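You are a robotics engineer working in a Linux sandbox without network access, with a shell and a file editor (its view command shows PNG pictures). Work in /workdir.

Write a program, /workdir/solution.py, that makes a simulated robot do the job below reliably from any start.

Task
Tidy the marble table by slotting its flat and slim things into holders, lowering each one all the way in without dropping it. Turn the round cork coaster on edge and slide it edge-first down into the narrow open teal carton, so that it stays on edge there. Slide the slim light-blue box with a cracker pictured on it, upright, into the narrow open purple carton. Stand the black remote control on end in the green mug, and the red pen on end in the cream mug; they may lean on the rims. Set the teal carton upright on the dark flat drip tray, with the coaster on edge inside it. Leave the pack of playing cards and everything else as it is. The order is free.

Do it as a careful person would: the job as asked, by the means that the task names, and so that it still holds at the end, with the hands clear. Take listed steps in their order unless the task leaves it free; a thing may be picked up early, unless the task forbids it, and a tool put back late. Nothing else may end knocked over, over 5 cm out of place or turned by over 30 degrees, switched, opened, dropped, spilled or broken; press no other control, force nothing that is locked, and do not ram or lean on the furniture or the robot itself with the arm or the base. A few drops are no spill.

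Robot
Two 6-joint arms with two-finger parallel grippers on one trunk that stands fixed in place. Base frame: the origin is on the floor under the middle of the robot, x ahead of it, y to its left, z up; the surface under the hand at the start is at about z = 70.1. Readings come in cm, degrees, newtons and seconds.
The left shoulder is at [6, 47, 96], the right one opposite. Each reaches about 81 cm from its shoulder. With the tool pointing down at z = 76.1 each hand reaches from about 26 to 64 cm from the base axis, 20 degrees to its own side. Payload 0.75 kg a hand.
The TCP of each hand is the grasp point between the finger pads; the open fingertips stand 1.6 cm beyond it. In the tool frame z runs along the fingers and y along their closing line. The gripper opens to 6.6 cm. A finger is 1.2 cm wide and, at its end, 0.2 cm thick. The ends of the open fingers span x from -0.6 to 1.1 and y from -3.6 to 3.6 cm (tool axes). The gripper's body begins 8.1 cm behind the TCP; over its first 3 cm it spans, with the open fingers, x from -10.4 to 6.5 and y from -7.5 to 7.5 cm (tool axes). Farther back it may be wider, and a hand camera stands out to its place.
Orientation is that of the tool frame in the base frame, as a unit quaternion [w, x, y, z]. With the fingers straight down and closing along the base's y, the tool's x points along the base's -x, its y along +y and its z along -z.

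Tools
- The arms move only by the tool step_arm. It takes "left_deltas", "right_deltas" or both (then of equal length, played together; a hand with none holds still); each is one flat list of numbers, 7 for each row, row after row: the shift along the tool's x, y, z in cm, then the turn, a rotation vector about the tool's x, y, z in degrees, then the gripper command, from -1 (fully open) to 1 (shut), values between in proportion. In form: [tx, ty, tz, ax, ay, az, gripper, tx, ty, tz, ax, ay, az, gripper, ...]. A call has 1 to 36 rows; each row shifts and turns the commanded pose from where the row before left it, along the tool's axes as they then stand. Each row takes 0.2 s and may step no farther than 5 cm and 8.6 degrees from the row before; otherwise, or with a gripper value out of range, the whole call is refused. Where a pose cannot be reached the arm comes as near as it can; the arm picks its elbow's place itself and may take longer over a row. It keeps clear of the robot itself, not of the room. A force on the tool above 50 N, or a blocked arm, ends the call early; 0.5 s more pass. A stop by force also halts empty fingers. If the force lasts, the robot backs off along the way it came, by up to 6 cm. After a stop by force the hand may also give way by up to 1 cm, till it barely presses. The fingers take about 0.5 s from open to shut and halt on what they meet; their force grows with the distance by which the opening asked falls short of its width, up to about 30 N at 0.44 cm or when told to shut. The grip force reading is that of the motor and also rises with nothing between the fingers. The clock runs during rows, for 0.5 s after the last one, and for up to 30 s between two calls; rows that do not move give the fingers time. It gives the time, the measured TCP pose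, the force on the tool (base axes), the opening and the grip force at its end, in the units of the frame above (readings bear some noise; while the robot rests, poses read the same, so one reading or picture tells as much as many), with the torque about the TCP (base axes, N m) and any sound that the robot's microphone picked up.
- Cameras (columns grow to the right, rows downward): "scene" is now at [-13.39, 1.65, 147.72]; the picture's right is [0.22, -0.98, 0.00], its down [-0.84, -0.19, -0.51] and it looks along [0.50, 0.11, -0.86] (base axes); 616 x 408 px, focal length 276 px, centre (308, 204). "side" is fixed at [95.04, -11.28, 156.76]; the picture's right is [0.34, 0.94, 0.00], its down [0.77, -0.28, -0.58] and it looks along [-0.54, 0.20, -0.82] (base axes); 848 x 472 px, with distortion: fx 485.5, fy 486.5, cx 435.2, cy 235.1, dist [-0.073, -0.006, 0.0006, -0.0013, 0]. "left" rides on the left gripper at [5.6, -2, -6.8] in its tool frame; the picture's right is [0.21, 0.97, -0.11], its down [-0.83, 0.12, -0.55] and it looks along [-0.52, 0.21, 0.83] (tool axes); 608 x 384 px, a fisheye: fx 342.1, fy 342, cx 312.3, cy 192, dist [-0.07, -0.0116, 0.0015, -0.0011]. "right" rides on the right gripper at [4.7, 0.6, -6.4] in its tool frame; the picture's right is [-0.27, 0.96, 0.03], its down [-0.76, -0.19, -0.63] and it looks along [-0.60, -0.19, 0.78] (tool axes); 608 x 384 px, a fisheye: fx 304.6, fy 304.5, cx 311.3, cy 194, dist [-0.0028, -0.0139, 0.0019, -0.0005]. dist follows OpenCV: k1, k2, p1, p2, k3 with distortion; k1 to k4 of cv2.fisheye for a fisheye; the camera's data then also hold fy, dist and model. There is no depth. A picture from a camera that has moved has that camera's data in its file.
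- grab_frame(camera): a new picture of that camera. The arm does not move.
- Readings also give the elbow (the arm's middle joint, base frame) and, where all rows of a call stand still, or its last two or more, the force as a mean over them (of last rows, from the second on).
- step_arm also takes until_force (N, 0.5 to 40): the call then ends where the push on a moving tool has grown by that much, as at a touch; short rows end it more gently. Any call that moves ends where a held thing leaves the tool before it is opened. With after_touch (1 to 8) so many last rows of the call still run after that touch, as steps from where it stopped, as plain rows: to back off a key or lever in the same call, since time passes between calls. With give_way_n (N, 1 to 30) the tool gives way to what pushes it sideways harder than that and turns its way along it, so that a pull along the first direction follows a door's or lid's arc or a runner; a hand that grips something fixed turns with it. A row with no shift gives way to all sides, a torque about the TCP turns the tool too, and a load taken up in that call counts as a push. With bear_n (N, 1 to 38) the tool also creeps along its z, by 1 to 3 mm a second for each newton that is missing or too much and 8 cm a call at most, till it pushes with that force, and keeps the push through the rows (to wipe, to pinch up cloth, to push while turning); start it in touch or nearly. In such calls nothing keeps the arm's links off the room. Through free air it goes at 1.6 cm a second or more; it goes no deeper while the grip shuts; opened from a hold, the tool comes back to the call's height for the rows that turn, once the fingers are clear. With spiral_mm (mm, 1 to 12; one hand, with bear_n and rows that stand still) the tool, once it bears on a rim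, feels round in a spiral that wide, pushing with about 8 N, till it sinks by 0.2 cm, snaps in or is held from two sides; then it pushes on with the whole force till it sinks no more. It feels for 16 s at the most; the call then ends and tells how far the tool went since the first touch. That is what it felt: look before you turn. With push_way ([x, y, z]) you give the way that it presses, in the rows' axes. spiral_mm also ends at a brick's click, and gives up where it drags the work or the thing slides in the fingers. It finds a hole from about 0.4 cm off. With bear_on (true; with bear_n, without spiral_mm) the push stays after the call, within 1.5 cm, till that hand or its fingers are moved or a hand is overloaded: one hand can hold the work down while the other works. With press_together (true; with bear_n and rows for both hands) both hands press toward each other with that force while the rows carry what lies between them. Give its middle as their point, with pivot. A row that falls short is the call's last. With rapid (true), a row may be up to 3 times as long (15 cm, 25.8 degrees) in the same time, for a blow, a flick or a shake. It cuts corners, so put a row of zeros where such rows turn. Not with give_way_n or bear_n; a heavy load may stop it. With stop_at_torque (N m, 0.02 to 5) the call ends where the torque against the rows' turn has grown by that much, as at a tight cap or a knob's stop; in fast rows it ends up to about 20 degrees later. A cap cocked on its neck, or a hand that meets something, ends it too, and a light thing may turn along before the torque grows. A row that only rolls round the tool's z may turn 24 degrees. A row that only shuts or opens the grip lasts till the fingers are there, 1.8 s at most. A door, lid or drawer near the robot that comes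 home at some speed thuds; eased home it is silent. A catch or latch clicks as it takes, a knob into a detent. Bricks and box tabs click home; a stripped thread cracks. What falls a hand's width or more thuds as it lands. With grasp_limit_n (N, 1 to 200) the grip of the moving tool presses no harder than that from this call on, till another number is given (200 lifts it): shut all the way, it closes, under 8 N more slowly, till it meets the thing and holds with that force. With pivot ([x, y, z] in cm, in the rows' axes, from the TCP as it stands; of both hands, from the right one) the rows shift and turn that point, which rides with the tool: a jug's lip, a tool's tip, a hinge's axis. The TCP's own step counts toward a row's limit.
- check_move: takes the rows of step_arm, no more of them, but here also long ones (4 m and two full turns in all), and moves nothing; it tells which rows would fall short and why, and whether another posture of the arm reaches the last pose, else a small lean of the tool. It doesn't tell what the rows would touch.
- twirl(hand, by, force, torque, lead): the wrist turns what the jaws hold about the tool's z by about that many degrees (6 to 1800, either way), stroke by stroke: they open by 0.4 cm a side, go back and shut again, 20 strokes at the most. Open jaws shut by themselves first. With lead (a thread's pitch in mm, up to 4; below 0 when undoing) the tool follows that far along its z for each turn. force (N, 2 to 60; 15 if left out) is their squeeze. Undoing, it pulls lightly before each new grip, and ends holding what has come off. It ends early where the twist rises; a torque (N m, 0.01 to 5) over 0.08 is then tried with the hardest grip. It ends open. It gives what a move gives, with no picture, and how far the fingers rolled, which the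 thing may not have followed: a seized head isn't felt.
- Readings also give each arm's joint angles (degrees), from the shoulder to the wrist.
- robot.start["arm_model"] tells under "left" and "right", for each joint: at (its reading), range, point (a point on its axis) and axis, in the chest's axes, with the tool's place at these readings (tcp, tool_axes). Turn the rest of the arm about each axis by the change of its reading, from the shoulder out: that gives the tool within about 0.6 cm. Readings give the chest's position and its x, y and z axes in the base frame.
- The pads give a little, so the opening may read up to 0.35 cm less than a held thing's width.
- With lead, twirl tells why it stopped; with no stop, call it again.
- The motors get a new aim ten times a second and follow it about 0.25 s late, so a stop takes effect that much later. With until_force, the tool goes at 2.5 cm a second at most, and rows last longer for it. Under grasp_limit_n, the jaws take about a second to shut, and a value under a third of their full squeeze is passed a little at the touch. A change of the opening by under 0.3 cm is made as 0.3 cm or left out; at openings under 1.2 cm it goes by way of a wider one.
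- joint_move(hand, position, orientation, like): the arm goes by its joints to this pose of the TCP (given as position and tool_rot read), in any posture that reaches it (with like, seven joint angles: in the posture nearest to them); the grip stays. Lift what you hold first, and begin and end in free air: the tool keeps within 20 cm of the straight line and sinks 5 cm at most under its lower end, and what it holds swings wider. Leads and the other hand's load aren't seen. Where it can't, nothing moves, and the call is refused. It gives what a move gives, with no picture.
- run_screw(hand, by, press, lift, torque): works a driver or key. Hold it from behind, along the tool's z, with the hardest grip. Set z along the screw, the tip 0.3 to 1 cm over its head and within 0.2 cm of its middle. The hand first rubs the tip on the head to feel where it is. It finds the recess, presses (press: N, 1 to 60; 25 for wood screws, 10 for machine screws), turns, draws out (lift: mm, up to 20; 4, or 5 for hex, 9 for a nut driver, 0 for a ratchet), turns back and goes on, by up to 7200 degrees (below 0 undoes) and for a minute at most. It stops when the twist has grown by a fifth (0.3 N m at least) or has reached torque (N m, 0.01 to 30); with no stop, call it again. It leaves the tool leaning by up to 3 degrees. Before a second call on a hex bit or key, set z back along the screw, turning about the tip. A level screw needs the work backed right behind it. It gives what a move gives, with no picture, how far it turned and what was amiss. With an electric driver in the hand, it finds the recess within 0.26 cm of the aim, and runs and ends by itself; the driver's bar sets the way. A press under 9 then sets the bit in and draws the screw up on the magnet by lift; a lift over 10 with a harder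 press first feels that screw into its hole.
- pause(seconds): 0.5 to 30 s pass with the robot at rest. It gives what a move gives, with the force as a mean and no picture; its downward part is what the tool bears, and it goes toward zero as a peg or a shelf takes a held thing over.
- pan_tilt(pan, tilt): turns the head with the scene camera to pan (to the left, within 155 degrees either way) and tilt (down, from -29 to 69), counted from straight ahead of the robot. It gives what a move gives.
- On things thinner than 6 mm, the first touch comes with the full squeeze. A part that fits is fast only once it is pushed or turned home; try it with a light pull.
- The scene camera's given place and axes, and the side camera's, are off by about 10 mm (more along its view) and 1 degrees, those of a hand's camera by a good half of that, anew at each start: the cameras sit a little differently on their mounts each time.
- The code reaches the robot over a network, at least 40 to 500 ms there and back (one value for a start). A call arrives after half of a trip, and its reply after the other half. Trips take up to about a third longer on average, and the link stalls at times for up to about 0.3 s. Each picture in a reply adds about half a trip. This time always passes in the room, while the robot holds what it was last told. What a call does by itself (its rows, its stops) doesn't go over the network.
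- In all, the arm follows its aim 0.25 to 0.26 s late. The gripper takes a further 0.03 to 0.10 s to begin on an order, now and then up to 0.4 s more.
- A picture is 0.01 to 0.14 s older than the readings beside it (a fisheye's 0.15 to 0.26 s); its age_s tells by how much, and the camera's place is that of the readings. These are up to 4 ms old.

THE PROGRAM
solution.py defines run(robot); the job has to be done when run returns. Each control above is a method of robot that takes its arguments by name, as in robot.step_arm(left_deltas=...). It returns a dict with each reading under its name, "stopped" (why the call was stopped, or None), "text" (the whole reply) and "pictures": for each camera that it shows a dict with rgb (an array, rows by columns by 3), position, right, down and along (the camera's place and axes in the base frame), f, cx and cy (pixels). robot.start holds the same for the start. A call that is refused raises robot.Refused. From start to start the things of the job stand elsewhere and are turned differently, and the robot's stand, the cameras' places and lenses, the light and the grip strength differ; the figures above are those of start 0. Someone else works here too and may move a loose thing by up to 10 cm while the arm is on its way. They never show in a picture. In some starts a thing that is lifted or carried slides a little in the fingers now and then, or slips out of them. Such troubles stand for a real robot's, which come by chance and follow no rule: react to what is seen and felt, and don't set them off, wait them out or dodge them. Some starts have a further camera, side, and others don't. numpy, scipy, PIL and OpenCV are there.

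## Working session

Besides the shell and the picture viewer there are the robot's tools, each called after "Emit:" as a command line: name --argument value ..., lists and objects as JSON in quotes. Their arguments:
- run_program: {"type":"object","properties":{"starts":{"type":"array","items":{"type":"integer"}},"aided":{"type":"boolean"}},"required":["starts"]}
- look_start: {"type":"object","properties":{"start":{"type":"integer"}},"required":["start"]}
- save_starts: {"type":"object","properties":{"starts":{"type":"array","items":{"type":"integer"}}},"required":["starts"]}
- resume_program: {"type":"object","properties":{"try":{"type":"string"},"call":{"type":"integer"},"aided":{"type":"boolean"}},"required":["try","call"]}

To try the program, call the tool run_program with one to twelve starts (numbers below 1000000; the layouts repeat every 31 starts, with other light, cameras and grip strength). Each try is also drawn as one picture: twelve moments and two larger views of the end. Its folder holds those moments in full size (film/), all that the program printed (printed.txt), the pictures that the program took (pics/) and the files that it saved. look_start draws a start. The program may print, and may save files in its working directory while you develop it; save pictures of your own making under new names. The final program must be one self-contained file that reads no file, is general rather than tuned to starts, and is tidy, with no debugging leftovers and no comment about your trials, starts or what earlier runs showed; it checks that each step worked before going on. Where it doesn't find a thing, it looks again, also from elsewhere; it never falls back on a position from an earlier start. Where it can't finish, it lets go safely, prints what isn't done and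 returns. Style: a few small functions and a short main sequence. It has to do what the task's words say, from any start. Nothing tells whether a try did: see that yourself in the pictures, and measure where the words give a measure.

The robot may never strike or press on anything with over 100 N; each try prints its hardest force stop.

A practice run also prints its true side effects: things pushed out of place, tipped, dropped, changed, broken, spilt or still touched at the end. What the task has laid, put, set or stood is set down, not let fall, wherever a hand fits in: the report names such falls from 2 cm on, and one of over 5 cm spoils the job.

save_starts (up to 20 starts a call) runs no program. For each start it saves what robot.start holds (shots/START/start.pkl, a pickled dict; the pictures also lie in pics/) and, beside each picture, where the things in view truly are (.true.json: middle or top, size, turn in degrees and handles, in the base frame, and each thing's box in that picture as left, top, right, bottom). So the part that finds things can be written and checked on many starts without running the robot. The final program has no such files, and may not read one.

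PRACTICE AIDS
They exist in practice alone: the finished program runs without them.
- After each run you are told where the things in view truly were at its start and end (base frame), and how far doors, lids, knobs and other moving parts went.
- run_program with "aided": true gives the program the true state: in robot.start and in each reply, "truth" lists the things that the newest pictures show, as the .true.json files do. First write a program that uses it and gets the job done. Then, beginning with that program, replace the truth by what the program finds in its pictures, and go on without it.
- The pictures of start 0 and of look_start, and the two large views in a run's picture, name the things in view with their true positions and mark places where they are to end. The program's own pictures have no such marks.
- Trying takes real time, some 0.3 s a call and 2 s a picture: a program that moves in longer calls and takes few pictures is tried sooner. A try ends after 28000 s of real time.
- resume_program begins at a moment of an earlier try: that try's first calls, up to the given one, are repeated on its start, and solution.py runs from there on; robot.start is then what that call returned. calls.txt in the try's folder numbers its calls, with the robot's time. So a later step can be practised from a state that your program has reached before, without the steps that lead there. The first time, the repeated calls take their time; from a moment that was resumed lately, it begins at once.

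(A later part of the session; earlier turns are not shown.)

```bash
cd /workdir && cat src/a_geometry.py src/b_shapes.py
```

```text
"""Tidy the marble table: slot the coaster, cracker box, remote and pen into their holders.

Lengths are in cm, angles in degrees, poses are 4x4 matrices in the base frame.
"""
from collections import namedtuple
from contextlib import suppress
from copy import copy, deepcopy
from itertools import combinations, product

import cv2
import numpy as np
from numpy.linalg import inv, norm
from scipy.ndimage import distance_transform_edt, gaussian_filter, grey_erosion, map_coordinates
from scipy.spatial import ConvexHull, Delaunay
from scipy.spatial.transform import Rotation

X, Y, Z = 0, 1, 2


# ---------------------------------------------------------------- poses and kinematics

def turn(axis, angle):
    """Rotation about one axis; an array of angles gives a stack of them."""
    a = np.radians(np.asarray(angle, float))
    pose = np.tile(np.eye(4), a.shape + (1, 1))
    i, j = (axis + 1) % 3, (axis + 2) % 3
    pose[..., i, i] = pose[..., j, j] = np.cos(a)
    pose[..., j, i], pose[..., i, j] = np.sin(a), -np.sin(a)
    return pose


def shift(x=0.0, y=0.0, z=0.0):
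    """Translation; arrays give a stack of them."""
    pose = np.tile(np.eye(4), np.broadcast(x, y, z).shape + (1, 1))
    pose[..., X, 3], pose[..., Y, 3], pose[..., Z, 3] = x, y, z
    return pose


def nudge(step):
    """The pose for a shift and a rotation vector (six numbers)."""
    pose = np.eye(4)
    pose[:3, :3], pose[:3, 3] = cv2.Rodrigues(np.radians(step[3:6]))[0], step[:3]
    return pose


def step_between(first, second):
    """The six numbers that lead from one pose to another, in the axes of the first."""
    step = inv(first) @ second
    return np.r_[step[:3, 3], Rotation.from_matrix(step[:3, :3]).as_rotvec(degrees=True)]


def place(pose, points):
    """Points as seen from outside a pose (or from outside each of a stack of poses)."""
    return points @ np.swapaxes(pose[..., :3, :3], -1, -2) + pose[..., None, :3, 3]


def unit(vectors):
    return vectors / (norm(vectors, axis=-1, keepdims=True) + 1e-9)


def wrap(angle):
    return (angle + 180) % 360 - 180


SHOULDER = {"left": np.array([6.0, 47.0, 96.0]), "right": np.array([6.0, -47.0, 96.0])}
OTHER = {"left": "right", "right": "left"}
UPPER_ARM, ELBOW_OFFSET, FOREARM, HAND = 30.0, 6.0, 30.0, 20.0
JOINT_MIN = np.array([-120.0, -60.0, 30.0, -170.0, 8.0, -170.0])
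JOINT_MAX = np.array([120.0, 68.0, 165.0, 170.0, 122.0, 170.0])


def links(side, q):
    """Poses of the elbow, the wrist and the tool for joint angles q."""
    q = np.moveaxis(np.asarray(q), -1, 0)
    elbow = (shift(*SHOULDER[side]) @ turn(Z, q[0]) @ turn(Y, q[1])
             @ shift(ELBOW_OFFSET, 0, UPPER_ARM) @ turn(Y, q[2]))
    wrist = elbow @ shift(z=FOREARM) @ turn(Z, q[3]) @ turn(Y, q[4])
    return elbow, wrist, wrist @ turn(Z, q[5]) @ shift(z=HAND)


def tool_pose(side, q):
    return links(side, q)[2]


def joints_for(side, pose):
    """Joint angles (elbow up, wrist bent forward) for tool poses; NaN beyond reach."""
    w = pose[..., :3, 3] - HAND * pose[..., :3, Z] - SHOULDER[side]
    span, upper = norm(w, axis=-1), np.hypot(UPPER_ARM, ELBOW_OFFSET)
    waist = np.degrees(np.arctan2(w[..., Y], w[..., X]))
    slope = np.arccos(w[..., Z] / span)
    with np.errstate(invalid="ignore"):
        rise = np.arccos((upper**2 + span**2 - FOREARM**2) / (2 * upper * span))
        drop = np.arccos((FOREARM**2 + span**2 - upper**2) / (2 * FOREARM * span))
        shoulder = np.degrees(slope - rise - np.arctan2(ELBOW_OFFSET, UPPER_ARM))
        pitch = np.degrees(slope + drop)
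        m = turn(Y, -pitch) @ turn(Z, -waist) @ pose
        wrist = np.degrees([np.arctan2(m[..., Y, Z], m[..., X, Z]),
                            np.arccos(np.clip(m[..., Z, Z], -1, 1)),
                            np.arctan2(m[..., Z, Y], -m[..., Z, X])])
    return np.stack([waist, shoulder, pitch - shoulder, *wrist], axis=-1)


def joint_room(q):
    """Degrees left to the nearest joint limit; negative where the posture cannot be taken."""
    return np.nan_to_num(np.minimum(q - JOINT_MIN, JOINT_MAX - q).min(-1), nan=-99.0)


def read_joints(reply, side):
    """The six joint angles of a reply, counted the same way round for both arms."""
    q = np.array(reply[f"{side}_joint angles"])[[0, 1, 3, 4, 5, 6]]
    return q * [-1, 1, 1, -1, 1, -1] if side == "left" else q


def read_pose(reply, side):
    pose = shift(*reply[f"{side}_position"])
    pose[:3, :3] = Rotation.from_quat(np.roll(reply[f"{side}_tool_rot"], -1)).as_matrix()
    return pose


# ---------------------------------------------------------------- shapes

# Hue (from, to), saturation (from, to) and brightness (from, to) against the grey marble.
COLOURS = {
    "red": (-28, 20, 0.18, 9, 0.15, 9),
    "purple": (15, 88, 0.10, 9, 0.05, 9),
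    "light blue": (92, 138, 0.14, 0.64, 0.20, 9),
    "slate": (135, 192, 0.09, 0.58, -1, 0.58),
    "teal": (164, 212, 0.16, 9, 0.15, 9),
    "green": (208, 245, 0.20, 9, 0.08, 9),
    "cork": (-76, -36, 0.31, 9, 0.15, 9),
    "cream": (-98, -46, 0.075, 0.36, 0.22, 9),
    "card": (-88, -28, 0.06, 0.34, 0.05, 9),
    "black": (-200, 200, -1, 0.13, -1, 0.64),
    "marble": (-200, 200, -1, 0.10, 0.66, 9),
}
COLOUR_INDEX = {None: -1, **{name: i for i, name in enumerate(COLOURS)}}


class Shape:
    """A convex body. paint is its colour, or a function of a point and its face's normal;
    rough is how far the real outline may lie off this one; headings are the turns worth trying;
    faces seen at a slant (its sine) of less than sliver do not show."""

    def __init__(self, corners, paint=None, rough=0.08, halo=0.0, sliver=0.0,
                 headings=range(0, 180, 20)):
        hull = ConvexHull(corners)
        self.rough, self.sliver, self.headings = rough, sliver, headings
        self.corners = hull.points[hull.vertices]
        self.planes = np.unique(hull.equations.round(4), axis=0)
        self.middle = (self.corners.min(0) + self.corners.max(0)) / 2
        self.size = np.ptp(self.corners, axis=0)
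        self.paint = paint if callable(paint) else lambda point, normal: paint
        self.sample_faces(hull, halo)
        self.sample_edges(hull)

    def sample_faces(self, hull, halo, count=400):
        """Spread points over the faces, and a halo of points round a flat body."""
        random = np.random.default_rng(0)
        facets = hull.points[hull.simplices]
        area = norm(np.cross(facets[:, 1] - facets[:, 0], facets[:, 2] - facets[:, 0]), axis=1)
        chosen = np.searchsorted(area.cumsum() / area.sum(), (np.arange(count) + 0.5) / count)
        self.points = np.einsum("nk,nki->ni", random.dirichlet([1, 1, 1], count), facets[chosen])
        self.normals = hull.equations[chosen, :3]
        self.colours = np.array([COLOUR_INDEX[self.paint(*sample)]
                                 for sample in zip(self.points, self.normals)])
        self.main_colour = np.bincount(self.colours[self.colours >= 0], minlength=1).argmax()
        waist = self.points[np.abs(self.normals[:, Z]) < 0.7] - self.middle
        waist = waist[::max(1, len(waist) // 40)] if halo else waist[:0]
        self.halo = self.middle + waist * (1 + 2 * halo / self.size) * [1, 1, 0]

    def sample_edges(self, hull, spacing=0.5):
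        """Spread points along the border of each face, anticlockwise as seen from outside."""
        samples = []
        for facet, k in product(range(len(hull.simplices)), range(3)):
            own, other = hull.equations[[facet, hull.neighbors[facet, k]], :3]
            apex, start, end = hull.points[np.roll(hull.simplices[facet], -k)]
            if own @ other > 0.9999:
                continue
            way = unit(end - start) * np.sign(np.cross(end - start, apex - start) @ own)
            count = int(np.clip(round(norm(end - start) / spacing), 1, 30))
            for part in (np.arange(count) + 0.5) / count:
                point = start + part * (end - start)
                colour, beyond = self.paint(point, own), self.paint(point, other)
                border = beyond not in (colour, None)
                samples.append((point, way, own, other, COLOUR_INDEX[colour], border))
        self.edges = [np.array(column) for column in zip(*samples)]

    def gap(self, points):
        """How far points lie outside the body (negative inside)."""
        return (points @ self.planes[:, :3].T + self.planes[:, 3]).max(-1)

    def hit(self, eye, rays, open_top=False):
        """Distance at which each ray from the eye meets the body (inf if it misses)."""
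        slope = rays @ self.planes[:, :3].T + 1e-9
        crossing = -(self.planes[:, :3] @ eye + self.planes[:, 3]) / slope
        enter = np.where(slope < 0, crossing, 0).max(-1)
        leave = np.where(slope > 0, crossing, np.inf).min(-1)
        let_in = open_top & (eye[Z] + enter * rays[:, Z] > self.corners[:, Z].max() - 0.01)
        return np.where(enter < leave, np.where(let_in, leave, enter), np.inf)


def block(xs, ys, zs):
    return np.array(list(product(xs, ys, zs)), float)


def slab(length, width, zs, radius=0.0):
    """Corners of a centred rectangle with rounded corners at each of the heights zs."""
    angles = np.radians(np.arange(0, 360, 15) + 7.5)
    ring = np.c_[np.cos(angles), np.sin(angles)]
    ring = radius * 1.006 * ring + np.sign(ring) * (np.array([length, width]) / 2 - radius)
    return np.array([(x, y, z) for z in zs for x, y in ring])


def carton(colour):
    def paint(point, normal):
        if abs(normal[Z]) > 0.9:
            return "card" if normal[Z] > 0 else None
        label = abs(normal[X]) > 0.7 and normal[Z] < 0.05
        return None if label or point[Z] < 0.3 else colour
    return Shape(np.r_[slab(13.0, 5.85, [0, 4.4]), slab(12.4, 5.25, [7.5])], paint, 0.14, sliver=0.13)


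def mug(colour):
    def paint(point, normal):
        return "cream" if normal[Z] > 0.9 else colour
    return Shape(slab(7.75, 7.75, [0.3, 9.45], 3.87), paint, headings=[0])


def cracker_box():
    def paint(point, normal):
        pictured = abs(normal[X]) > 0.9 and 0.4 < point[Z] < 6
        return None if pictured else "light blue"
    return Shape(slab(6.7, 3.82, [0, 12.5]), paint)


def pen():
    def paint(point, normal):
        return "red" if point[X] < 2 else "black"
    barrel = place(shift(z=0.5) @ turn(Y, 90), slab(1, 1, [-6.3, 5.4], 0.5))
    return Shape(barrel, paint, halo=0.8, headings=range(0, 360, 8))


def finger(sign):
    """The tapering end of a finger, measured from its pad."""
    sections = np.r_[block([-0.22, 0.76], [0, 0.15], [1.6]), block([-1.79, 1.97], [0.4], [-3]),
                     block([-2.3, 1.69], [2.12], [-3])]
    return Shape(sections * [1, sign, 1], rough=0.01,
                 paint=lambda point, normal: "black" if point[Z] > -1.5 else None)


SHAPES = {
    "coaster": Shape(slab(9.55, 9.55, [0, 0.6], 4.77), "cork", headings=[0]),
    "green mug": mug("green"),
    "cracker box": cracker_box(),
    "purple carton": carton("purple"),
    "teal carton": carton("teal"),
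    "cream mug": mug("cream"),
    "remote": Shape(slab(17.6, 4.55, [0.3, 1.45], 1.4), "black", rough=0.12, halo=1.2),
    "pen": pen(),
    "tray": Shape(np.r_[slab(24.8, 15.3, [0.5, 1.5], 3), slab(16.4, 17.6, [0.5, 1.3])],
                  "slate", rough=0.35, halo=1.5),
}
FINGERS = {sign: finger(sign) for sign in (-1, 1)}
KNUCKLES = {sign: Shape(block([-2.6, 3.0], [0.5 * sign, 2.8 * sign], [-3.0, -7.3]))
            for sign in (-1, 1)}
PALM = [Shape(block([-3.2, 3.2], [-7.5, 7.5], [-7.3, -9.7])),
        Shape(block([-3.2, 3.2], [-3.2, 3.2], [-9.7, -22.5])),
        Shape(block([-10.6, -3.2], [-2.4, 2.4], [-9.0, -13.6]))]
ARM = Shape(block([-3, 3], [-3.5, 3.5], [-2, 31]))
FOOT = Shape(np.r_[slab(19, 19, [-12.6, -5], 9.5), slab(10, 10, [2], 5)])
PLATFORM = Shape(block([-22, 18], [-60, 60], [75.2, 83.4]))
```

```bash
cd /workdir && cat src/c_view.py src/e_room.py
```

```text
# ---------------------------------------------------------------- pictures

def ramp(value, low, high, softness):
    """1 between low and high, falling off softly to 0 outside."""
    return np.clip(0.5 + np.minimum(value - low, high - value) / softness, 0, 1)


def surroundings(light):
    """The brightness of the background, with dark things closed over."""
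    small = cv2.resize(light, None, fx=0.125, fy=0.125, interpolation=cv2.INTER_AREA)
    closed = cv2.morphologyEx(small, cv2.MORPH_CLOSE, np.ones((11, 11), np.uint8))
    return cv2.resize(cv2.GaussianBlur(closed, (0, 0), 1), light.shape[::-1])


def bare_marble(log, saturation, light):
    """Where the picture is grey, light and smooth; the embossed glasses are not smooth."""
    grain = np.abs(log - cv2.GaussianBlur(log, (0, 0), 2))
    grain = cv2.medianBlur(np.clip(2000 * grain, 0, 255).astype(np.uint8), 15)
    grey = grey_erosion(saturation < 0.13, 11) & (saturation < 0.09) & (light > 0.4)
    smooth = grain < 5 + 2 * np.percentile(grain[grey] if grey.any() else 0, 30)
    cores = cv2.erode((grey & smooth).astype(np.uint8), np.ones((9, 9)))
    _, patches, stats, _ = cv2.connectedComponentsWithStats(cores)
    return cv2.dilate(cores * (stats[patches, cv2.CC_STAT_AREA] > 400), np.ones((7, 7))) > 0


def stated_pose(picture):
    pose = shift(*picture["position"])
    axes = np.array([picture["right"], picture["down"], picture["along"]]).T
    pose[:3, :3] = Rotation.from_matrix(axes).as_matrix()
    return pose


class View:
    """One picture: its lens, its stated pose and how much each pixel has of each colour."""

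    def __init__(self, camera, picture):
        self.camera = camera
        self.focal = np.array([picture["f"], picture.get("fy", picture["f"])])
        self.centre = np.array([picture["cx"], picture["cy"]]) - 0.5
        self.fisheye = np.r_[1, picture["dist"]][::-1] if camera in SHOULDER else None
        self.stated = stated_pose(picture)
        rgb = cv2.GaussianBlur(picture["rgb"].astype(np.float32), (0, 0), 0.8)
        self.size = np.array(rgb.shape[1::-1])
        self.rays = self.coarse_rays()
        self.blind = np.where(self.rays[..., Z] < np.cos(np.radians(62)), 0, np.inf)
        rgb /= self.marble(rgb[::2, ::2])
        self.log = np.log(rgb + 0.08)
        a, b = self.log[..., 0] - self.log[..., 1], self.log[..., 2] - self.log[..., 1]
        hue, saturation, light = np.degrees(np.arctan2(b, a)), np.hypot(a, b), rgb.mean(2)
        light /= np.clip(surroundings(light), 0.85, 1.7)
        self.colours = np.stack([
            ramp(np.abs(wrap(hue - (h0 + h1) / 2)), -99, (h1 - h0) / 2, 8)
            * ramp(saturation, s0, s1, 0.06) * ramp(light, l0, l1, 0.12)
            for h0, h1, s0, s1, l0, l1 in COLOURS.values()], axis=-1)
        self.bare = bare_marble(self.log.mean(2), saturation, light)

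    def project(self, points):
        """Pixels of points given in the camera's axes."""
        radius = np.hypot(points[..., X], points[..., Y]) + 1e-9
        bent = self.bend(np.minimum(np.arctan2(radius, points[..., Z]), 1.4))
        return points[..., :2] * (bent / radius)[..., None] * self.focal + self.centre

    def bend(self, angle):
        if self.fisheye is None:
            return np.tan(angle)
        return angle * np.polyval(self.fisheye, angle**2)

    def coarse_rays(self):
        """Lines of sight of every second pixel, in the camera's axes."""
        grid = np.stack(np.meshgrid(*(np.arange(0, n, 2) for n in self.size)), axis=-1)
        flat = (grid - self.centre) / self.focal
        angles = np.linspace(0, 1.4, 200)
        angle = np.interp(norm(flat, axis=-1), self.bend(angles), angles)[..., None]
        return np.concatenate([unit(flat) * np.sin(angle), np.cos(angle)], -1).astype(np.float32)

    def marble(self, rgb):
        """The colour of the table top: the commonest bright, greyish one below the horizon."""
        light = rgb.mean(2)
        greyish = (np.ptp(rgb, axis=2) < 0.5 * light) & (light > 55) & (light < 200)
        rays = self.rays @ self.stated[:3, :3].T
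        reach = (self.stated[Z, 3] - TABLE_HEIGHT) / np.maximum(-rays[..., Z], 1e-3)
        ahead = self.stated[X, 3] + reach * rays[..., X]
        on_table = greyish & (ahead > 20) & (ahead < 80)
        return np.median(rgb[on_table if on_table.sum() > 500 else light >= np.median(light)], 0)

    def pixels(self, points):
        """Row and column of points in the camera's axes, and whether they are in the picture."""
        uv = np.rint(self.project(points)).astype(int)
        inside = ((uv >= 2) & (uv < self.size - 2)).all(-1)
        uv = np.clip(uv, 0, self.size - 1)
        return uv[..., 1], uv[..., 0], inside


def depth_map(view, shape, pose, open_top=False):
    """Distance to a body along every second pixel's line of sight; pose is in the camera's axes."""
    middle = place(pose, shape.middle)[0]
    cone = 1 - (0.55 * norm(shape.size) / norm(middle))**2
    near = view.rays @ unit(middle) > (np.sqrt(cone) if cone > 0 else -1)
    depth, back = np.full(near.shape, np.inf, np.float32), inv(pose)
    depth[near] = shape.hit(back[:3, 3], view.rays[near] @ back[:3, :3].T, open_top)
    return depth


def is_bare(view, depth, cover):
    """Whether the picture shows bare table where the body of this depth map should be."""
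    expected = depth < cover
    enough = expected.sum() > max(15, 0.3 * np.isfinite(depth).sum())
    return enough and view.bare[::2, ::2][expected].mean() > 0.6


def has_moved(view, shape, before, after):
    """Whether a body's colour shows beyond the pixels that it had before, or the table in them."""
    colours = view.colours[::2, ::2]
    gained = colours[after & ~before, shape.main_colour].sum()
    vacated = colours[before & ~after, COLOUR_INDEX["marble"]].sum()
    return gained + vacated > 0.12 * after.sum()


def likeness(view, shape, poses, cover):
    """For poses in the camera's axes: the share of the body that shows its colours less the share
    that does not, the share in view, and the area that faces the camera.

    cover is the depth of whatever may hide the body."""
    painted = shape.colours >= 0
    points, colours = place(poses, shape.points[painted]), shape.colours[painted]
    distance = norm(points, axis=-1)
    normals = shape.normals[painted] @ np.swapaxes(poses[..., :3, :3], -1, -2)
    area = np.maximum(-(normals * points).sum(-1), 0) / distance**3
    row, column, inside = view.pixels(points)
    share = area / (area.sum(-1, keepdims=True) + 1e-9)
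    share *= inside & (cover[row // 2, column // 2] > distance - 0.4)
    match = (share * (2 * view.colours[row, column, colours] - 1)).sum(-1)
    if len(shape.halo):
        halo = place(poses, shape.halo)
        row, column, inside = view.pixels(halo)
        bare = inside & np.isinf(cover[row // 2, column // 2])
        match -= (bare * (1 - view.colours[row, column, COLOUR_INDEX["marble"]])).mean(-1)
    return match, share.sum(-1), (area * distance**2).sum(-1)


def find_edges(view, shape, pose, cover, reach):
    """Look for the body's outline within reach pixels of where the pose puts it.

    Gives the points of the body, the pixels found for them, the normals there and weights."""
    points, ways, own, other, colours, border = shape.edges
    sight = unit(points - inv(pose)[:3, 3])
    seen = place(pose, points)
    row, column, inside = view.pixels(seen)
    use = (((own * sight).sum(1) < -shape.sliver) & (border | ((other * sight).sum(1) > 0))
           & (colours >= 0) & inside & (cover[row // 2, column // 2] > norm(seen, axis=1) - 0.4))
    if use.sum() < 4:
        return None
    pixels = view.project(seen[use])
    along = unit(view.project(place(pose, points[use] + 0.02 * ways[use])) - pixels)
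    normals = along[:, ::-1] * [-1, 1]
    steps = np.arange(-reach - 5, reach + 6)
    lines = (pixels[:, None] + steps[:, None] * normals[:, None]).astype(np.float32)
    log = cv2.remap(view.log, lines, None, cv2.INTER_LINEAR, borderMode=cv2.BORDER_REPLICATE)
    column, row = np.moveaxis(np.clip(np.rint(lines).astype(int), 0, view.size - 1), -1, 0)
    colour = view.colours[row, column, colours[use, None]]
    contrast = norm(np.gradient(log, axis=1), axis=-1)
    ending = cv2.filter2D(colour, -1, np.array([[1, 1, 1, 0.5, 0, -0.5, -1, -1, -1]]) / 3.5)
    merit = np.clip(ending, 0, 1) * contrast / (contrast + 0.03)
    merit *= (contrast >= np.roll(contrast, 1, 1)) & (contrast >= np.roll(contrast, -1, 1))
    best = (merit * np.exp(-0.5 * (steps / reach)**2))[:, 5:-5].argmax(1) + 5
    each = np.arange(len(best))
    before, peak, after = (contrast[each, best + k] for k in (-1, 0, 1))
    offset = steps[best] + np.clip((after - before) / (4 * peak - 2 * before - 2 * after + 1e-9), -1, 1)
    weight = merit[each, best]
    return points[use], pixels + offset[:, None] * normals, normals, weight * (weight > 0.15)


# ---------------------------------------------------------------- room to move

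ARMS_APART = 21.0


def lattice(xs, ys, zs, pitch):
    """Points that fill a box."""
    return block(*(np.linspace(a, b, int(np.ceil(abs(b - a) / pitch)) + 1) for a, b in (xs, ys, zs)))


def hand_points(opening):
    """Points on the fingers, their rail, the wrist, the motor and the camera, in the tool's axes."""
    sections = [(1.6, -0.3, 0.8, 0.2), (-0.7, -1.3, 1.4, 1.2), (-3, -2.3, 2.0, 2.1),
                (-5, -2.6, 2.7, 2.6)]
    fingers = [block([x0, x1], [-opening / 2 - thickness, opening / 2 + thickness], [z])
               for z, x0, x1, thickness in sections]
    return np.vstack([*fingers, lattice([-1.9, 1.9], [-7.5, 7.5], [-8.1, -10.5], 3.8),
                      lattice([-3.2, 3.2], [-3.2, 3.2], [-8.1, -22.5], 7.2),
                      lattice([-11, -6], [-2.3, 2.3], [-9.0, -13.6], 5),
                      block([6.4], [-2.3, 2.3], [-6.6, -9.5])])


def squeeze(room, least, ample):
    """A cost that is 0 with ample room, rises to 1 at the least room and is endless below."""
    return np.where(room < least, np.inf, np.clip((ample - room) / (ample - least), 0, 1)**2)


def strain(q):
    """The cost of postures: near joint limits, or with the camera bracket near the forearm."""
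    q = np.nan_to_num(q)
    bracket = np.maximum(104 - q[..., 4], 140 - np.abs(q[..., 5]))
    return squeeze(np.minimum(joint_room(q), bracket), 0, 12) + squeeze(q[..., 4], 8, 30)


def skeleton(side, q):
    """Points along the forearm and the hand."""
    elbow, wrist, tool = (link[..., :3, 3] for link in links(side, q))
    return np.concatenate([np.linspace(elbow, wrist, 5, axis=-2), np.linspace(wrist, tool, 4, axis=-2)], -2)


class Room:
    """How far each place is from what is known to be solid, and from what may be so."""

    def __init__(self, world, without=None):
        self.world, self.floor = world, np.array([0, 0, world.table()])
        nodes = CELLS + self.floor
        solid = PLATFORM.gap(nodes)
        for name in set(world.known) - set(world.held) - world.lost - {without}:
            near = np.abs(nodes - world.middle(name)).max(-1) < SHAPES[name].size.max() / 2 + 6
            gap = SHAPES[name].gap(place(inv(world.body(name)), nodes[near]))
            solid[near] = np.minimum(solid[near], gap)
        overhung = np.minimum.accumulate(solid[..., ::-1], axis=-1)[..., ::-1]
        self.solid = np.minimum(overhung, CELLS[..., Z] + 0.4)
        taken = gaussian_filter(world.clutter.astype(np.float32), 0.9) > 0.38
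        taken |= (CELLS[..., X] > 83) & (CELLS[..., Z] < 28)
        self.doubtful = distance_transform_edt(~taken) - distance_transform_edt(taken)

    def gap(self, field, points):
        index = np.moveaxis(points - self.floor - CELLS[0, 0, 0], -1, 0)
        return map_coordinates(field, index, order=1, mode="nearest")

    def clearance(self, side, q):
        """The clearance of the hand and of what it holds, in each of the postures q."""
        world = self.world
        points = [hand_points(world.reply[f"{side}_width"])]
        points += [place(inv(world.tool(side)) @ body, shape.edges[0][::4])
                   for shape, body in world.load(side)]
        points = place(world.tool(side, q=q), np.vstack(points))
        other = skeleton(OTHER[side], read_joints(world.reply, OTHER[side]))
        apart = norm(skeleton(side, q)[..., None, :] - other, axis=-1).min((-1, -2)) - ARMS_APART
        return np.minimum(self.gap(np.minimum(self.solid, self.doubtful), points).min(-1), apart)

    def crowding(self, points, allowance=0.0):
        """The cost of having each set of points where it is."""
        solid, doubtful = ((self.gap(field, points) + allowance).min(-1)
                           for field in (self.solid, self.doubtful))
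        return 2 * squeeze(solid, 0.7, 2.3) + np.maximum(2 - doubtful, 0)**2

    def cost(self, side, tools, opening, back, rise):
        """The cost of tool poses that are left by backing off or by rising."""
        tools = np.array([tools, tools @ shift(z=-back), shift(z=rise) @ tools])
        q = self.world.joints(side, tools)
        cost = np.where(np.ptp(q, axis=0).max(-1) < 70, strain(q).max(0), np.inf)
        points, able = hand_points(opening), np.flatnonzero(np.isfinite(cost))
        fingertips = 0.42 * np.maximum(points[:, Z] + 3.5, 0)
        for some in np.array_split(able, len(able) // 2000 + 1):
            placed = place(tools.reshape(3, -1, 4, 4)[:2 if back else 1, some], points)
            cost.flat[some] += self.crowding(placed, fingertips).max(0)
        return cost
```

```bash
cd /workdir && cat src/d_world.py
```

```text
# ---------------------------------------------------------------- what is where

TABLE_HEIGHT = 70.5
CARTON_HEIGHT, MUG_HEIGHT = 7.5, 9.5
GRIP_PLANE = turn(X, 90)
PADS = block([0.3], [-0.5, 0.5, 1.5], [0])
UNPLACED = np.array([4, 4, 0.03, 0.2, 0.2, 25])
UNSEATED = np.array([4, 4, 0.4, 0.5, 0.5, 25])
IN_GRIP = np.array([0.3, 0.3, 0.08, 1.5, 1.5, 3.0])
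SLID = np.array([0.6, 0.6, 0.08, 2.5, 2.5, 6.0])
IN_HOLDER = np.array([0.3, 0.3, 0.4, 3.0, 3.0, 5.0])
SIZE_SPREAD = {"coaster": 0.03, "cracker box": 0.03, "purple carton": 0.03, "teal carton": 0.03,
               "tray": 0.04}
# The shares of its outline that must be found, and of its surface that must be in view,
# for a thing to count as found in a new place.
PROOF = {"coaster": (0.55, 0.4), "green mug": (0.5, 0.4), "cracker box": (0.74, 0.5),
         "purple carton": (0.35, 0.2), "teal carton": (0.5, 0.4),
         "cream mug": (0.42, 0.5), "remote": (0.8, 0.6), "pen": (0.55, 0.5), "tray": (0.7, 0.45)}
CELLS = np.moveaxis(np.mgrid[-2:90, -95:96, -2:34], 0, -1).astype(np.float32)
FLAT = [COLOUR_INDEX[colour] for colour in ("slate", "black", "red")]
ANY_BACKDROP = 999.0
HOLDER = {"teal carton": "tray", "coaster": "teal carton", "cracker box": "purple carton",
          "remote": "green mug", "pen": "cream mug"}
RESTS = {"coaster": [shift(z=CARTON_HEIGHT)]}


class Belief:
    """A Gaussian estimate of named groups of numbers."""

    def __init__(self, spreads):
        ends = np.cumsum([len(spread) for spread in spreads.values()])
        self.slots = {name: np.arange(end - len(spreads[name]), end)
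                      for name, end in zip(spreads, ends)}
        self.mean = np.zeros(ends[-1])
        self.cov = np.diag(np.concatenate(list(spreads.values()))**2)

    def loosen(self, name, spread):
        self.cov[self.slots[name], self.slots[name]] += np.square(spread)

    def fade(self, name, spread, keep=0.0):
        """Forget a group, or all but a share of it."""
        slot = self.slots[name]
        self.mean[slot] *= keep
        self.cov[slot] *= keep
        self.cov[:, slot] *= keep
        self.loosen(name, np.multiply(spread, np.sqrt(1 - keep**2)))


class Fit:
    """The belief as it would be after matching one body's outline in a picture.

    pose_of gives the body's pose in the camera's axes for a state; the search begins at start."""

    def __init__(self, belief, groups, pose_of, view, shape, cover, start, reach=8):
        self.mean, self.cov, self.pose = belief.mean, belief.cov, start
        self.support = self.surprise = self.match = self.share = self.area = 0.0
        slots = np.concatenate([belief.slots[group] for group in groups])
        for span in (reach, (reach + 2) // 2, max(3, reach // 4)):
            edges = find_edges(view, shape, self.pose, cover, span)
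            if edges is None or np.count_nonzero(edges[3]) < 4:
                self.support = 0.0
                return
            self.settle(belief, slots, pose_of, view, shape, edges, span)
        self.match, self.share, self.area = likeness(view, shape, self.pose, cover)

    def settle(self, belief, slots, pose_of, view, shape, edges, span):
        """An iterated Kalman update in which stray edges lose their weight."""
        points, pixels, normals, weights = edges

        def misses(poses):
            return ((pixels - view.project(place(poses, points))) * normals).sum(-1)

        noise = np.hypot(0.7, shape.rough * view.focal[0] / norm(place(self.pose, points), axis=1))
        miss, identity = misses(self.pose), np.eye(len(self.mean))
        here = misses(pose_of(self.mean))
        varied = np.array([pose_of(self.mean + 1e-3 * identity[slot]) for slot in slots])
        slope = np.zeros((len(points), len(self.mean)))
        slope[:, slots] = (here - misses(varied)).T / 1e-3
        for width in np.linspace(span, span / 4, 3):
            trust = weights / noise**2 / (1 + miss**2 / (noise**2 + width**2))**2
            trust *= min(1.0, 14 / weights.sum())
            gain = inv(identity + (slope.T * trust) @ slope @ belief.cov)
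            pull = gain @ (slope.T * trust) @ (here + slope @ (self.mean - belief.mean))
            self.mean = belief.mean + belief.cov @ pull
            self.pose = pose_of(self.mean)
            miss = here = misses(self.pose)
        self.cov = (belief.cov @ gain + gain.T @ belief.cov) / 2
        self.surprise = pull @ belief.cov @ pull
        self.support = np.sum((weights > 0) & (np.abs(miss) < 1.7 * noise)) / (len(miss) + 6)

    def merit(self):
        """The share of the outline that was found, less something for wrong colours within it."""
        return self.support - 0.4 * max(0.2 - self.match / max(self.share, 0.01), 0)

    def holds(self, support, share):
        return self.merit() > support and self.share > share and self.surprise < 40 * self.support**2


def slid(poses, middle, moves):
    """Poses moved in their parent's x-y plane and turned about their middles."""
    centre = place(poses, middle)[..., 0, :]
    x, y, angle = np.moveaxis(moves, -1, 0)
    return (shift(centre[..., X] + x, centre[..., Y] + y) @ turn(Z, angle)
            @ shift(-centre[..., X], -centre[..., Y]) @ poses)


def rate(view, shape, poses, cover):
    """How much of the picture each of many poses explains."""
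    rated = [likeness(view, shape, poses[i:i + 400], cover) for i in range(0, len(poses), 400)]
    match, _, area = np.concatenate(rated, axis=1)
    return match * area


def best_matches(view, shape, parent, seeds, cover):
    """Slide and turn seed poses in the parent's plane until the colours agree; gives the best
    pose at each of up to three places."""
    random, found = np.random.default_rng(0), []
    if len(seeds):
        seeds = seeds[np.argsort(-rate(view, shape, parent @ seeds, cover))]
    while len(seeds) and len(found) < 3:
        near = norm(seeds[:, :3, 3] - seeds[0, :3, 3], axis=1) < 10
        best, seeds = seeds[near][:8], seeds[~near]
        for spread in (1.5, 0.9, 0.5, 0.25, 0.12):
            moves = spread * random.normal(size=(12, len(best), 3)) * [1, 1, 12 * any(shape.headings)]
            tried = np.r_[best, slid(best, shape.middle, moves).reshape(-1, 4, 4)]
            rating = rate(view, shape, parent @ tried, cover)
            best = tried[np.argsort(-rating)[:8]]
        found.append((rating.max(), best[0]))
    return [pose for rating, pose in sorted(found, key=lambda pair: -pair[0]) if rating > 0]


def best_slide(view, shape, parent, start, cover):
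    """Swing and shift a held thing between the pads until the colours agree."""
    x, y, angle = block(np.arange(-2, 2.1, 0.5), np.arange(-2, 2.1, 0.5), range(-60, 61, 3)).T
    tried = shift(x, y) @ turn(Z, angle) @ start
    gripped = (shape.gap(place(inv(tried), PADS)).min(1) < 0.3) & (np.hypot(x, y) < 2.1)
    rating = rate(view, shape, parent @ tried[gripped], cover)
    effort = (np.hypot(x, y) / 2 + np.abs(angle) / 60)[gripped]
    return tried[gripped][np.argsort(0.12 * effort * np.abs(rating) - rating)[:1]]


def best_lean(view, shape, parent, start, cover, holder):
    """Tip and shift a thing within the walls of its holder until the colours agree."""
    random, best, pivot = np.random.default_rng(0), start[None], shift(*holder.middle)
    outline = shape.edges[0][::len(shape.edges[0]) // 60]
    for spread, count in ((1.6, 2400), (0.8, 800), (0.4, 400), (0.2, 200)):
        x, y, z, a, b, c = spread * random.normal(size=(6, count)) * random.random(count)
        moves = shift(x, y, z / 3) @ turn(X, 20 * a) @ turn(Y, 20 * b) @ turn(Z, 20 * c)
        tried = pivot @ moves @ inv(pivot) @ best[np.arange(count) % len(best)]
        points = place(tried, outline)
        within = (holder.gap(points) < 0) | (points[..., Z] > holder.size[Z]) | (points[..., Z] < 0.5)
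        tried = np.r_[best, tried[within.all(1)]]
        best = tried[np.argsort(-rate(view, shape, parent @ tried, cover))[:8]]
    return best[0]


class World:
    """Where the things are and how the arms and cameras are off, refined with every picture."""

    PLAY = [0.15, 0.2, 0.2, 0.35, 0.35, 0.4]

    def __init__(self, robot):
        self.robot, self.reply = robot, robot.start
        spreads = {"table": [1.0], "scene": [1.0, 1.0, 1.3, 0.9, 0.9, 0.7]}
        for side in SHOULDER:
            spreads[side] = [0.35, 0.35, 0.65, 0.35, 0.35, 0.35]
            spreads[side, "joints"] = [0.5, 0.6, 0.6, 2.5, 2.5, 2.5]
            spreads[side, "base"] = [0.6, 0.6, 0.6, 0.5, 0.5, 0.5]
            spreads[side, "play"] = self.PLAY
        for name in SHAPES:
            spreads[name], spreads[name, "size"] = UNPLACED, [SIZE_SPREAD.get(name, 0.012)]
        self.belief = Belief(spreads)
        self.mount = {side: inv(read_pose(self.reply, side))
                      @ stated_pose(self.reply["pictures"][side]) for side in SHOULDER}
        self.pictured_at = {side: read_joints(self.reply, side) for side in SHOULDER}
        self.known, self.held, self.inside, self.views = {}, {}, {}, {}
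        self.lost, self.doubted, self.searches = set(), set(), dict.fromkeys(SHAPES, 0)
        self.clutter = (CELLS[..., X] > 20) & (CELLS[..., Z] > 1) & (CELLS[..., Z] < 12)

    # Poses by the present estimate, or by the given state.

    def value(self, group, state=None):
        return (self.belief.mean if state is None else state)[self.belief.slots[group]]

    def table(self, state=None):
        return TABLE_HEIGHT + self.value("table", state)[0]

    def arm_base(self, side, state=None):
        middle = shift(40, 0, TABLE_HEIGHT)
        return middle @ nudge(self.value((side, "base"), state)) @ inv(middle)

    def joint_error(self, side, state=None):
        return self.value((side, "joints"), state) + self.value((side, "play"), state)

    def tool(self, side, state=None, q=None):
        """Where the tool truly is at the joint readings q (the latest, if left out)."""
        q = read_joints(self.reply, side) if q is None else q
        return self.arm_base(side, state) @ tool_pose(side, q + self.joint_error(side, state))

    def joints(self, side, poses):
        """The joint readings at which the tool truly has these poses."""
        return joints_for(side, inv(self.arm_base(side)) @ poses) - self.joint_error(side)

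    def lens(self, side, state=None):
        return self.mount[side] @ nudge(self.value(side, state))

    def camera(self, view, state=None):
        if view.camera in SHOULDER:
            return self.tool(view.camera, state) @ self.lens(view.camera, state)
        return view.stated @ nudge(self.value("scene", state))

    def parent(self, name, state=None):
        """The frame in whose x-y plane a thing can slide: the pads', a holder's or the table's."""
        if name in self.held:
            return self.tool(self.held[name], state) @ GRIP_PLANE
        if name in self.inside:
            return self.pose(self.inside[name], state)
        return shift(z=self.table(state))

    def pose(self, name, state=None):
        step, start = self.value(name, state), self.known[name]
        pose = nudge(step) @ start
        if name not in self.held:
            pose[:3, 3] = start[:3, 3] + step[:3]
        return self.parent(name, state) @ pose

    def size(self, name, state=None):
        return 1 + self.value((name, "size"), state)[0]

    def body(self, name, state=None):
        """The pose with the thing's size worked in."""
        return self.pose(name, state) @ np.diag([self.size(name, state)] * 3 + [1])

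    def middle(self, name):
        return place(self.body(name), SHAPES[name].middle)[0]

    def put(self, name, pose, spread, keeper=None):
        """Note that a thing now has this pose: in the named hand or holder, or by itself."""
        self.held.pop(name, None)
        self.inside.pop(name, None)
        if keeper:
            (self.held if keeper in SHOULDER else self.inside)[name] = keeper
        self.known[name] = inv(self.parent(name)) @ pose
        self.belief.fade(name, spread)

    def missing(self, name):
        return name not in self.known or name in self.lost

    def loose(self):
        """The things that are neither in a hand nor in a holder."""
        return set(SHAPES) - set(self.held) - set(self.inside)

    def hand_parts(self, side):
        tool, width = self.tool(side), self.reply[f"{side}_width"]
        return [(shape, tool) for shape in PALM] + [
            (shapes[sign], tool @ shift(y=sign * width / 2))
            for shapes in (FINGERS, KNUCKLES) for sign in (-1, 1)]

    def load(self, side):
        return [(SHAPES[name], self.body(name)) for name in self.held if self.held[name] == side]

    def arm_parts(self, side):
        q, shoulder = read_joints(self.reply, side), shift(*SHOULDER[side])
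        return [(FOOT, shoulder), (ARM, shoulder @ turn(Z, q[0]) @ turn(Y, q[1])),
                (ARM, links(side, q)[0]), *self.hand_parts(side)]

    def robot_parts(self):
        return [(PLATFORM, np.eye(4)), *self.arm_parts("left"), *self.arm_parts("right")]

    # Taking in a picture.

    def look(self, camera):
        """Take a picture and update all that it shows; gives the names of the things seen."""
        picture = self.robot.grab_frame(camera=camera)["pictures"][camera]
        view = self.views[camera] = View(camera, picture)
        self.let_time_pass()
        if camera in SHOULDER and self.reply[f"{camera}_width"] > 6.4:
            self.find_fingers(view)
        depths = {name: self.depth(name, view) for name in self.known if name not in self.lost}
        depths["robot"], seen = self.cover(view, self.robot_parts()), set()
        for name in sorted(SHAPES, key=lambda name: -self.plainness(name, view, depths)):
            cover = self.hiding(name, view, depths)
            if self.track(name, view, cover):
                seen.add(name)
                self.lost.discard(name)
                depths[name] = self.depth(name, view)
            elif (name in self.loose() & set(depths) and not self.unsure(camera)
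                  and is_bare(view, depths[name], cover)):
                self.lost.add(name)
                del depths[name]
        self.drop_doubles(view, depths)
        if seen and not self.unsure(camera):
            self.carve(view, depths, seen & self.loose())
        return seen - self.lost

    def drop_doubles(self, view, depths):
        """Of two things that are taken to be in one place, only the likelier one is there."""
        for pair in combinations(sorted(self.loose() & set(depths) - {"tray"}), 2):
            if norm(self.middle(pair[0]) - self.middle(pair[1])) < 2.5:
                self.lost.add(min(pair, key=lambda name: likeness(
                    view, SHAPES[name], self.in_view(name, view), depths["robot"])[0]))

    def depth(self, name, view, open_top=False):
        return depth_map(view, SHAPES[name], self.in_view(name, view), open_top)

    def hiding(self, name, view, depths):
        """The depth of all that may hide a thing. Anything may lie behind one that is in a hand
        or a holder, it shows through its holder's opening, and black does not show on black."""
        others = {other: depth for other, depth in depths.items() if other != name}
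        if name in self.loose():
            return np.min(list(others.values()), axis=0)
        if name == "remote":
            others["robot"] = np.where(np.isinf(others["robot"]), np.inf, 0)
        if HOLDER[name] in others:
            others[HOLDER[name]] = self.depth(HOLDER[name], view, open_top=True)
        return np.min(list(others.values()), axis=0).clip(max=ANY_BACKDROP)

    def cover(self, view, parts):
        """The depth beyond which these parts, and the rim of the lens, hide the view."""
        back = inv(self.camera(view))
        depths = [depth_map(view, shape, back @ pose) for shape, pose in parts]
        return np.minimum(grey_erosion(np.min(depths, axis=0), 5), view.blind)

    def carve(self, view, depths, seen):
        """Whatever stands on the table besides the known things is not where the marble or a flat
        thing shows through."""
        flat = [depths[name] for name in seen & {"tray", "remote", "pen"}]
        clear = view.bare[::2, ::2] | np.isfinite(flat).any(0) & (view.colours[::2, ::2, FLAT].max(-1) > 0.5)
        clear &= np.isinf(depths["robot"])
        points = CELLS[self.clutter] + [0, 0, self.table()]
        row, column, inside = view.pixels(place(inv(self.camera(view)), points))
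        free = inside & clear[row // 2, column // 2]
        for name in seen:
            plan = place(inv(self.body(name)), points) * [1, 1, 0] + SHAPES[name].middle * [0, 0, 1]
            free |= SHAPES[name].gap(plan) < (1.3 if "mug" in name else 2.3)
        self.clutter[self.clutter] = ~free

    def let_time_pass(self):
        for side, before in self.pictured_at.items():
            self.pictured_at[side] = q = read_joints(self.reply, side)
            self.belief.fade((side, "play"), self.PLAY, np.exp(-np.sqrt(norm(q - before) / 30)))
        for name in self.known:
            self.belief.loosen(name, IN_GRIP / 4 if name in self.held else [0.03, 0.03, 0, 0, 0, 0.3])

    def in_view(self, name, view, state=None):
        return inv(self.camera(view, state)) @ self.body(name, state)

    def fit(self, name, view, cover, start=None):
        """Match a thing's outline, beginning where it is expected or at the pose start."""
        start = self.in_view(name, view) if start is None else start
        groups = ["table", view.camera, name, (name, "size")]
        groups += [self.inside[name]] if name in self.inside else []
        groups += product({view.camera, self.held.get(name)} & set(SHOULDER),
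                          ("joints", "base", "play"))
        reach = 0.7 * view.focal[0] / norm(place(start, SHAPES[name].middle))
        return Fit(self.belief, groups, lambda state: self.in_view(name, view, state), view,
                   SHAPES[name], cover, start, int(np.clip(reach, 4, 18)))

    def fit_anew(self, name, view, cover, pose):
        """Match a thing's outline as if it had been moved to this pose in its parent's frame."""
        moved = copy(self)
        moved.known, moved.belief = {**self.known, name: pose}, deepcopy(self.belief)
        moved.belief.fade(name, SLID if name in self.held else IN_HOLDER if name in self.inside
                          else UNSEATED if name in self.known or pose[Z, 3] > 5 else UNPLACED)
        return moved.fit(name, view, cover)

    def accept(self, fit):
        self.belief.mean, self.belief.cov = fit.mean, fit.cov

    def find_fingers(self, view):
        """Tell how the camera sits on the hand from where it sees the open fingers."""
        side, clear = view.camera, np.full(view.blind.shape, np.inf)
        unsure = self.belief.cov.diagonal()[self.belief.slots[side][X]] > 0.05
        for sign, shape in FINGERS.items():
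            def pose_of(state, y=sign * self.reply[f"{side}_width"] / 2):
                return inv(self.lens(side, state)) @ shift(y=y)
            fit = Fit(self.belief, [side], pose_of, view, shape, clear, pose_of(None),
                      36 if unsure else 6)
            if fit.support > 0.5 and fit.surprise < 25:
                self.accept(fit)

    def unsure(self, camera):
        """Whether nothing has told yet which way this camera truly looks."""
        if camera not in SHOULDER:
            return False
        return self.belief.cov.diagonal()[self.belief.slots[camera, "joints"]].max() > 2.0**2

    def plainness(self, name, view, depths):
        """How well a thing shows where it is expected; the plainest are matched first."""
        if name not in depths or self.unsure(view.camera):
            return 0
        fit = self.fit(name, view, self.hiding(name, view, depths))
        return fit.merit() if fit.holds(0.5, 0.2) else 0

    def track(self, name, view, cover):
        """Match a thing where it is expected, unless it shows clearly better somewhere else."""
        support, share = PROOF[name] if name in self.loose() else (0.5, 0.15)
        options, standard = [], 0
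        if name in self.known and not self.unsure(view.camera):
            fit = self.fit(name, view, cover)
            standard = fit.merit()
            if fit.holds(0.7 * support, 0.1):
                options.append((standard, fit, self.known[name]))
        for pose in self.search(name, view, cover) if standard < 0.7 else []:
            if name in self.known and not options:
                start = self.in_view(name, view) @ inv(self.pose(name)) @ self.parent(name) @ pose
                fit = self.fit(name, view, cover, start)
                if fit.holds(0.8 * support, share / 2):
                    options.append((fit.merit(), fit, self.known[name]))
            fit = self.fit_anew(name, view, cover, pose)
            TRACE(self, name, view, fit, (support, share), pose, standard)
            if fit.holds(support * self.strictness(name, pose), share) and self.may_be_at(name, view, cover, fit.pose):
                options.append((fit.merit() - 0.2, fit, pose))
        if options:
            _, fit, self.known[name] = max(options, key=lambda option: option[0])
            self.accept(fit)
        return bool(options)

    def strictness(self, name, pose):
        """A lost thing is most readily taken to be near its old place, and the longer a thing is
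        searched for, the less proof will do."""
        near = name in self.lost and norm((pose - self.known[name])[:3, 3]) < 11
        return 0.8**near * 0.9**self.searches[name]

    def may_be_at(self, name, view, cover, pose):
        """A thing whose place is known does not count as moved just for being half hidden."""
        if self.missing(name) or name not in self.loose():
            return True
        shape = SHAPES[name]
        return has_moved(view, shape, self.depth(name, view) < cover, depth_map(view, shape, pose) < cover)

    def search(self, name, view, cover):
        """Poses in its parent's frame in which a thing agrees with the picture's colours."""
        shape, size = SHAPES[name], np.diag([self.size(name)] * 3 + [1])
        parent = inv(self.camera(view)) @ self.parent(name)
        if name in self.held:
            start = inv(self.parent(name)) @ self.body(name)
            return list(best_slide(view, shape, parent, start, cover) @ inv(size))
        if name in self.inside:
            holder = SHAPES[self.inside[name]]
            if self.inside[name] in self.lost or not view.pixels(place(parent, holder.middle))[2][0]:
                return []
            return [best_lean(view, shape, parent, self.known[name] @ size, cover, holder) @ inv(size)]
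        seeds = self.seeds(name, view, cover)
        return [pose @ inv(size) for pose in best_matches(view, shape, parent, seeds @ size, cover)]

    def seeds(self, name, view, cover):
        """Poses in the parent's frame from which to begin a search."""
        shape = SHAPES[name]
        eye = inv(self.parent(name)) @ self.camera(view)
        coloured = view.colours[::2, ::2, shape.main_colour] > 0.5
        rays, seeds = view.rays[coloured] @ eye[:3, :3].T, []
        for rest in RESTS.get(name, [np.eye(4)]):
            middle = place(rest, shape.middle)[0]
            reach = (eye[Z, 3] - middle[Z]) / np.maximum(-rays[:, Z], 1e-3)
            spots = eye[:2, 3] + reach[:, None] * rays[:, :2]
            near = ((reach < cover[coloured] + 2) & (rays[:, Z] < -0.35) & (spots[:, X] > 15)
                    & (spots[:, X] < 76) & (np.abs(spots[:, Y]) < 90))
            if name in self.known and name not in self.lost:
                near &= norm(spots - self.middle(name)[:2], axis=1) < 16
            pitch = np.clip(shape.size[:2].min() / 2.5, 0.6, 4)
            spots = np.unique(np.rint(spots[near] / pitch), axis=0) * pitch - middle[:2]
            moves = [(x, y, angle) for x, y in spots[::1 + len(spots) // 80]
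                     for angle in shape.headings]
            seeds += list(slid(rest, shape.middle, np.array(moves))) if moves else []
        return np.reshape(seeds, (-1, 4, 4))
```

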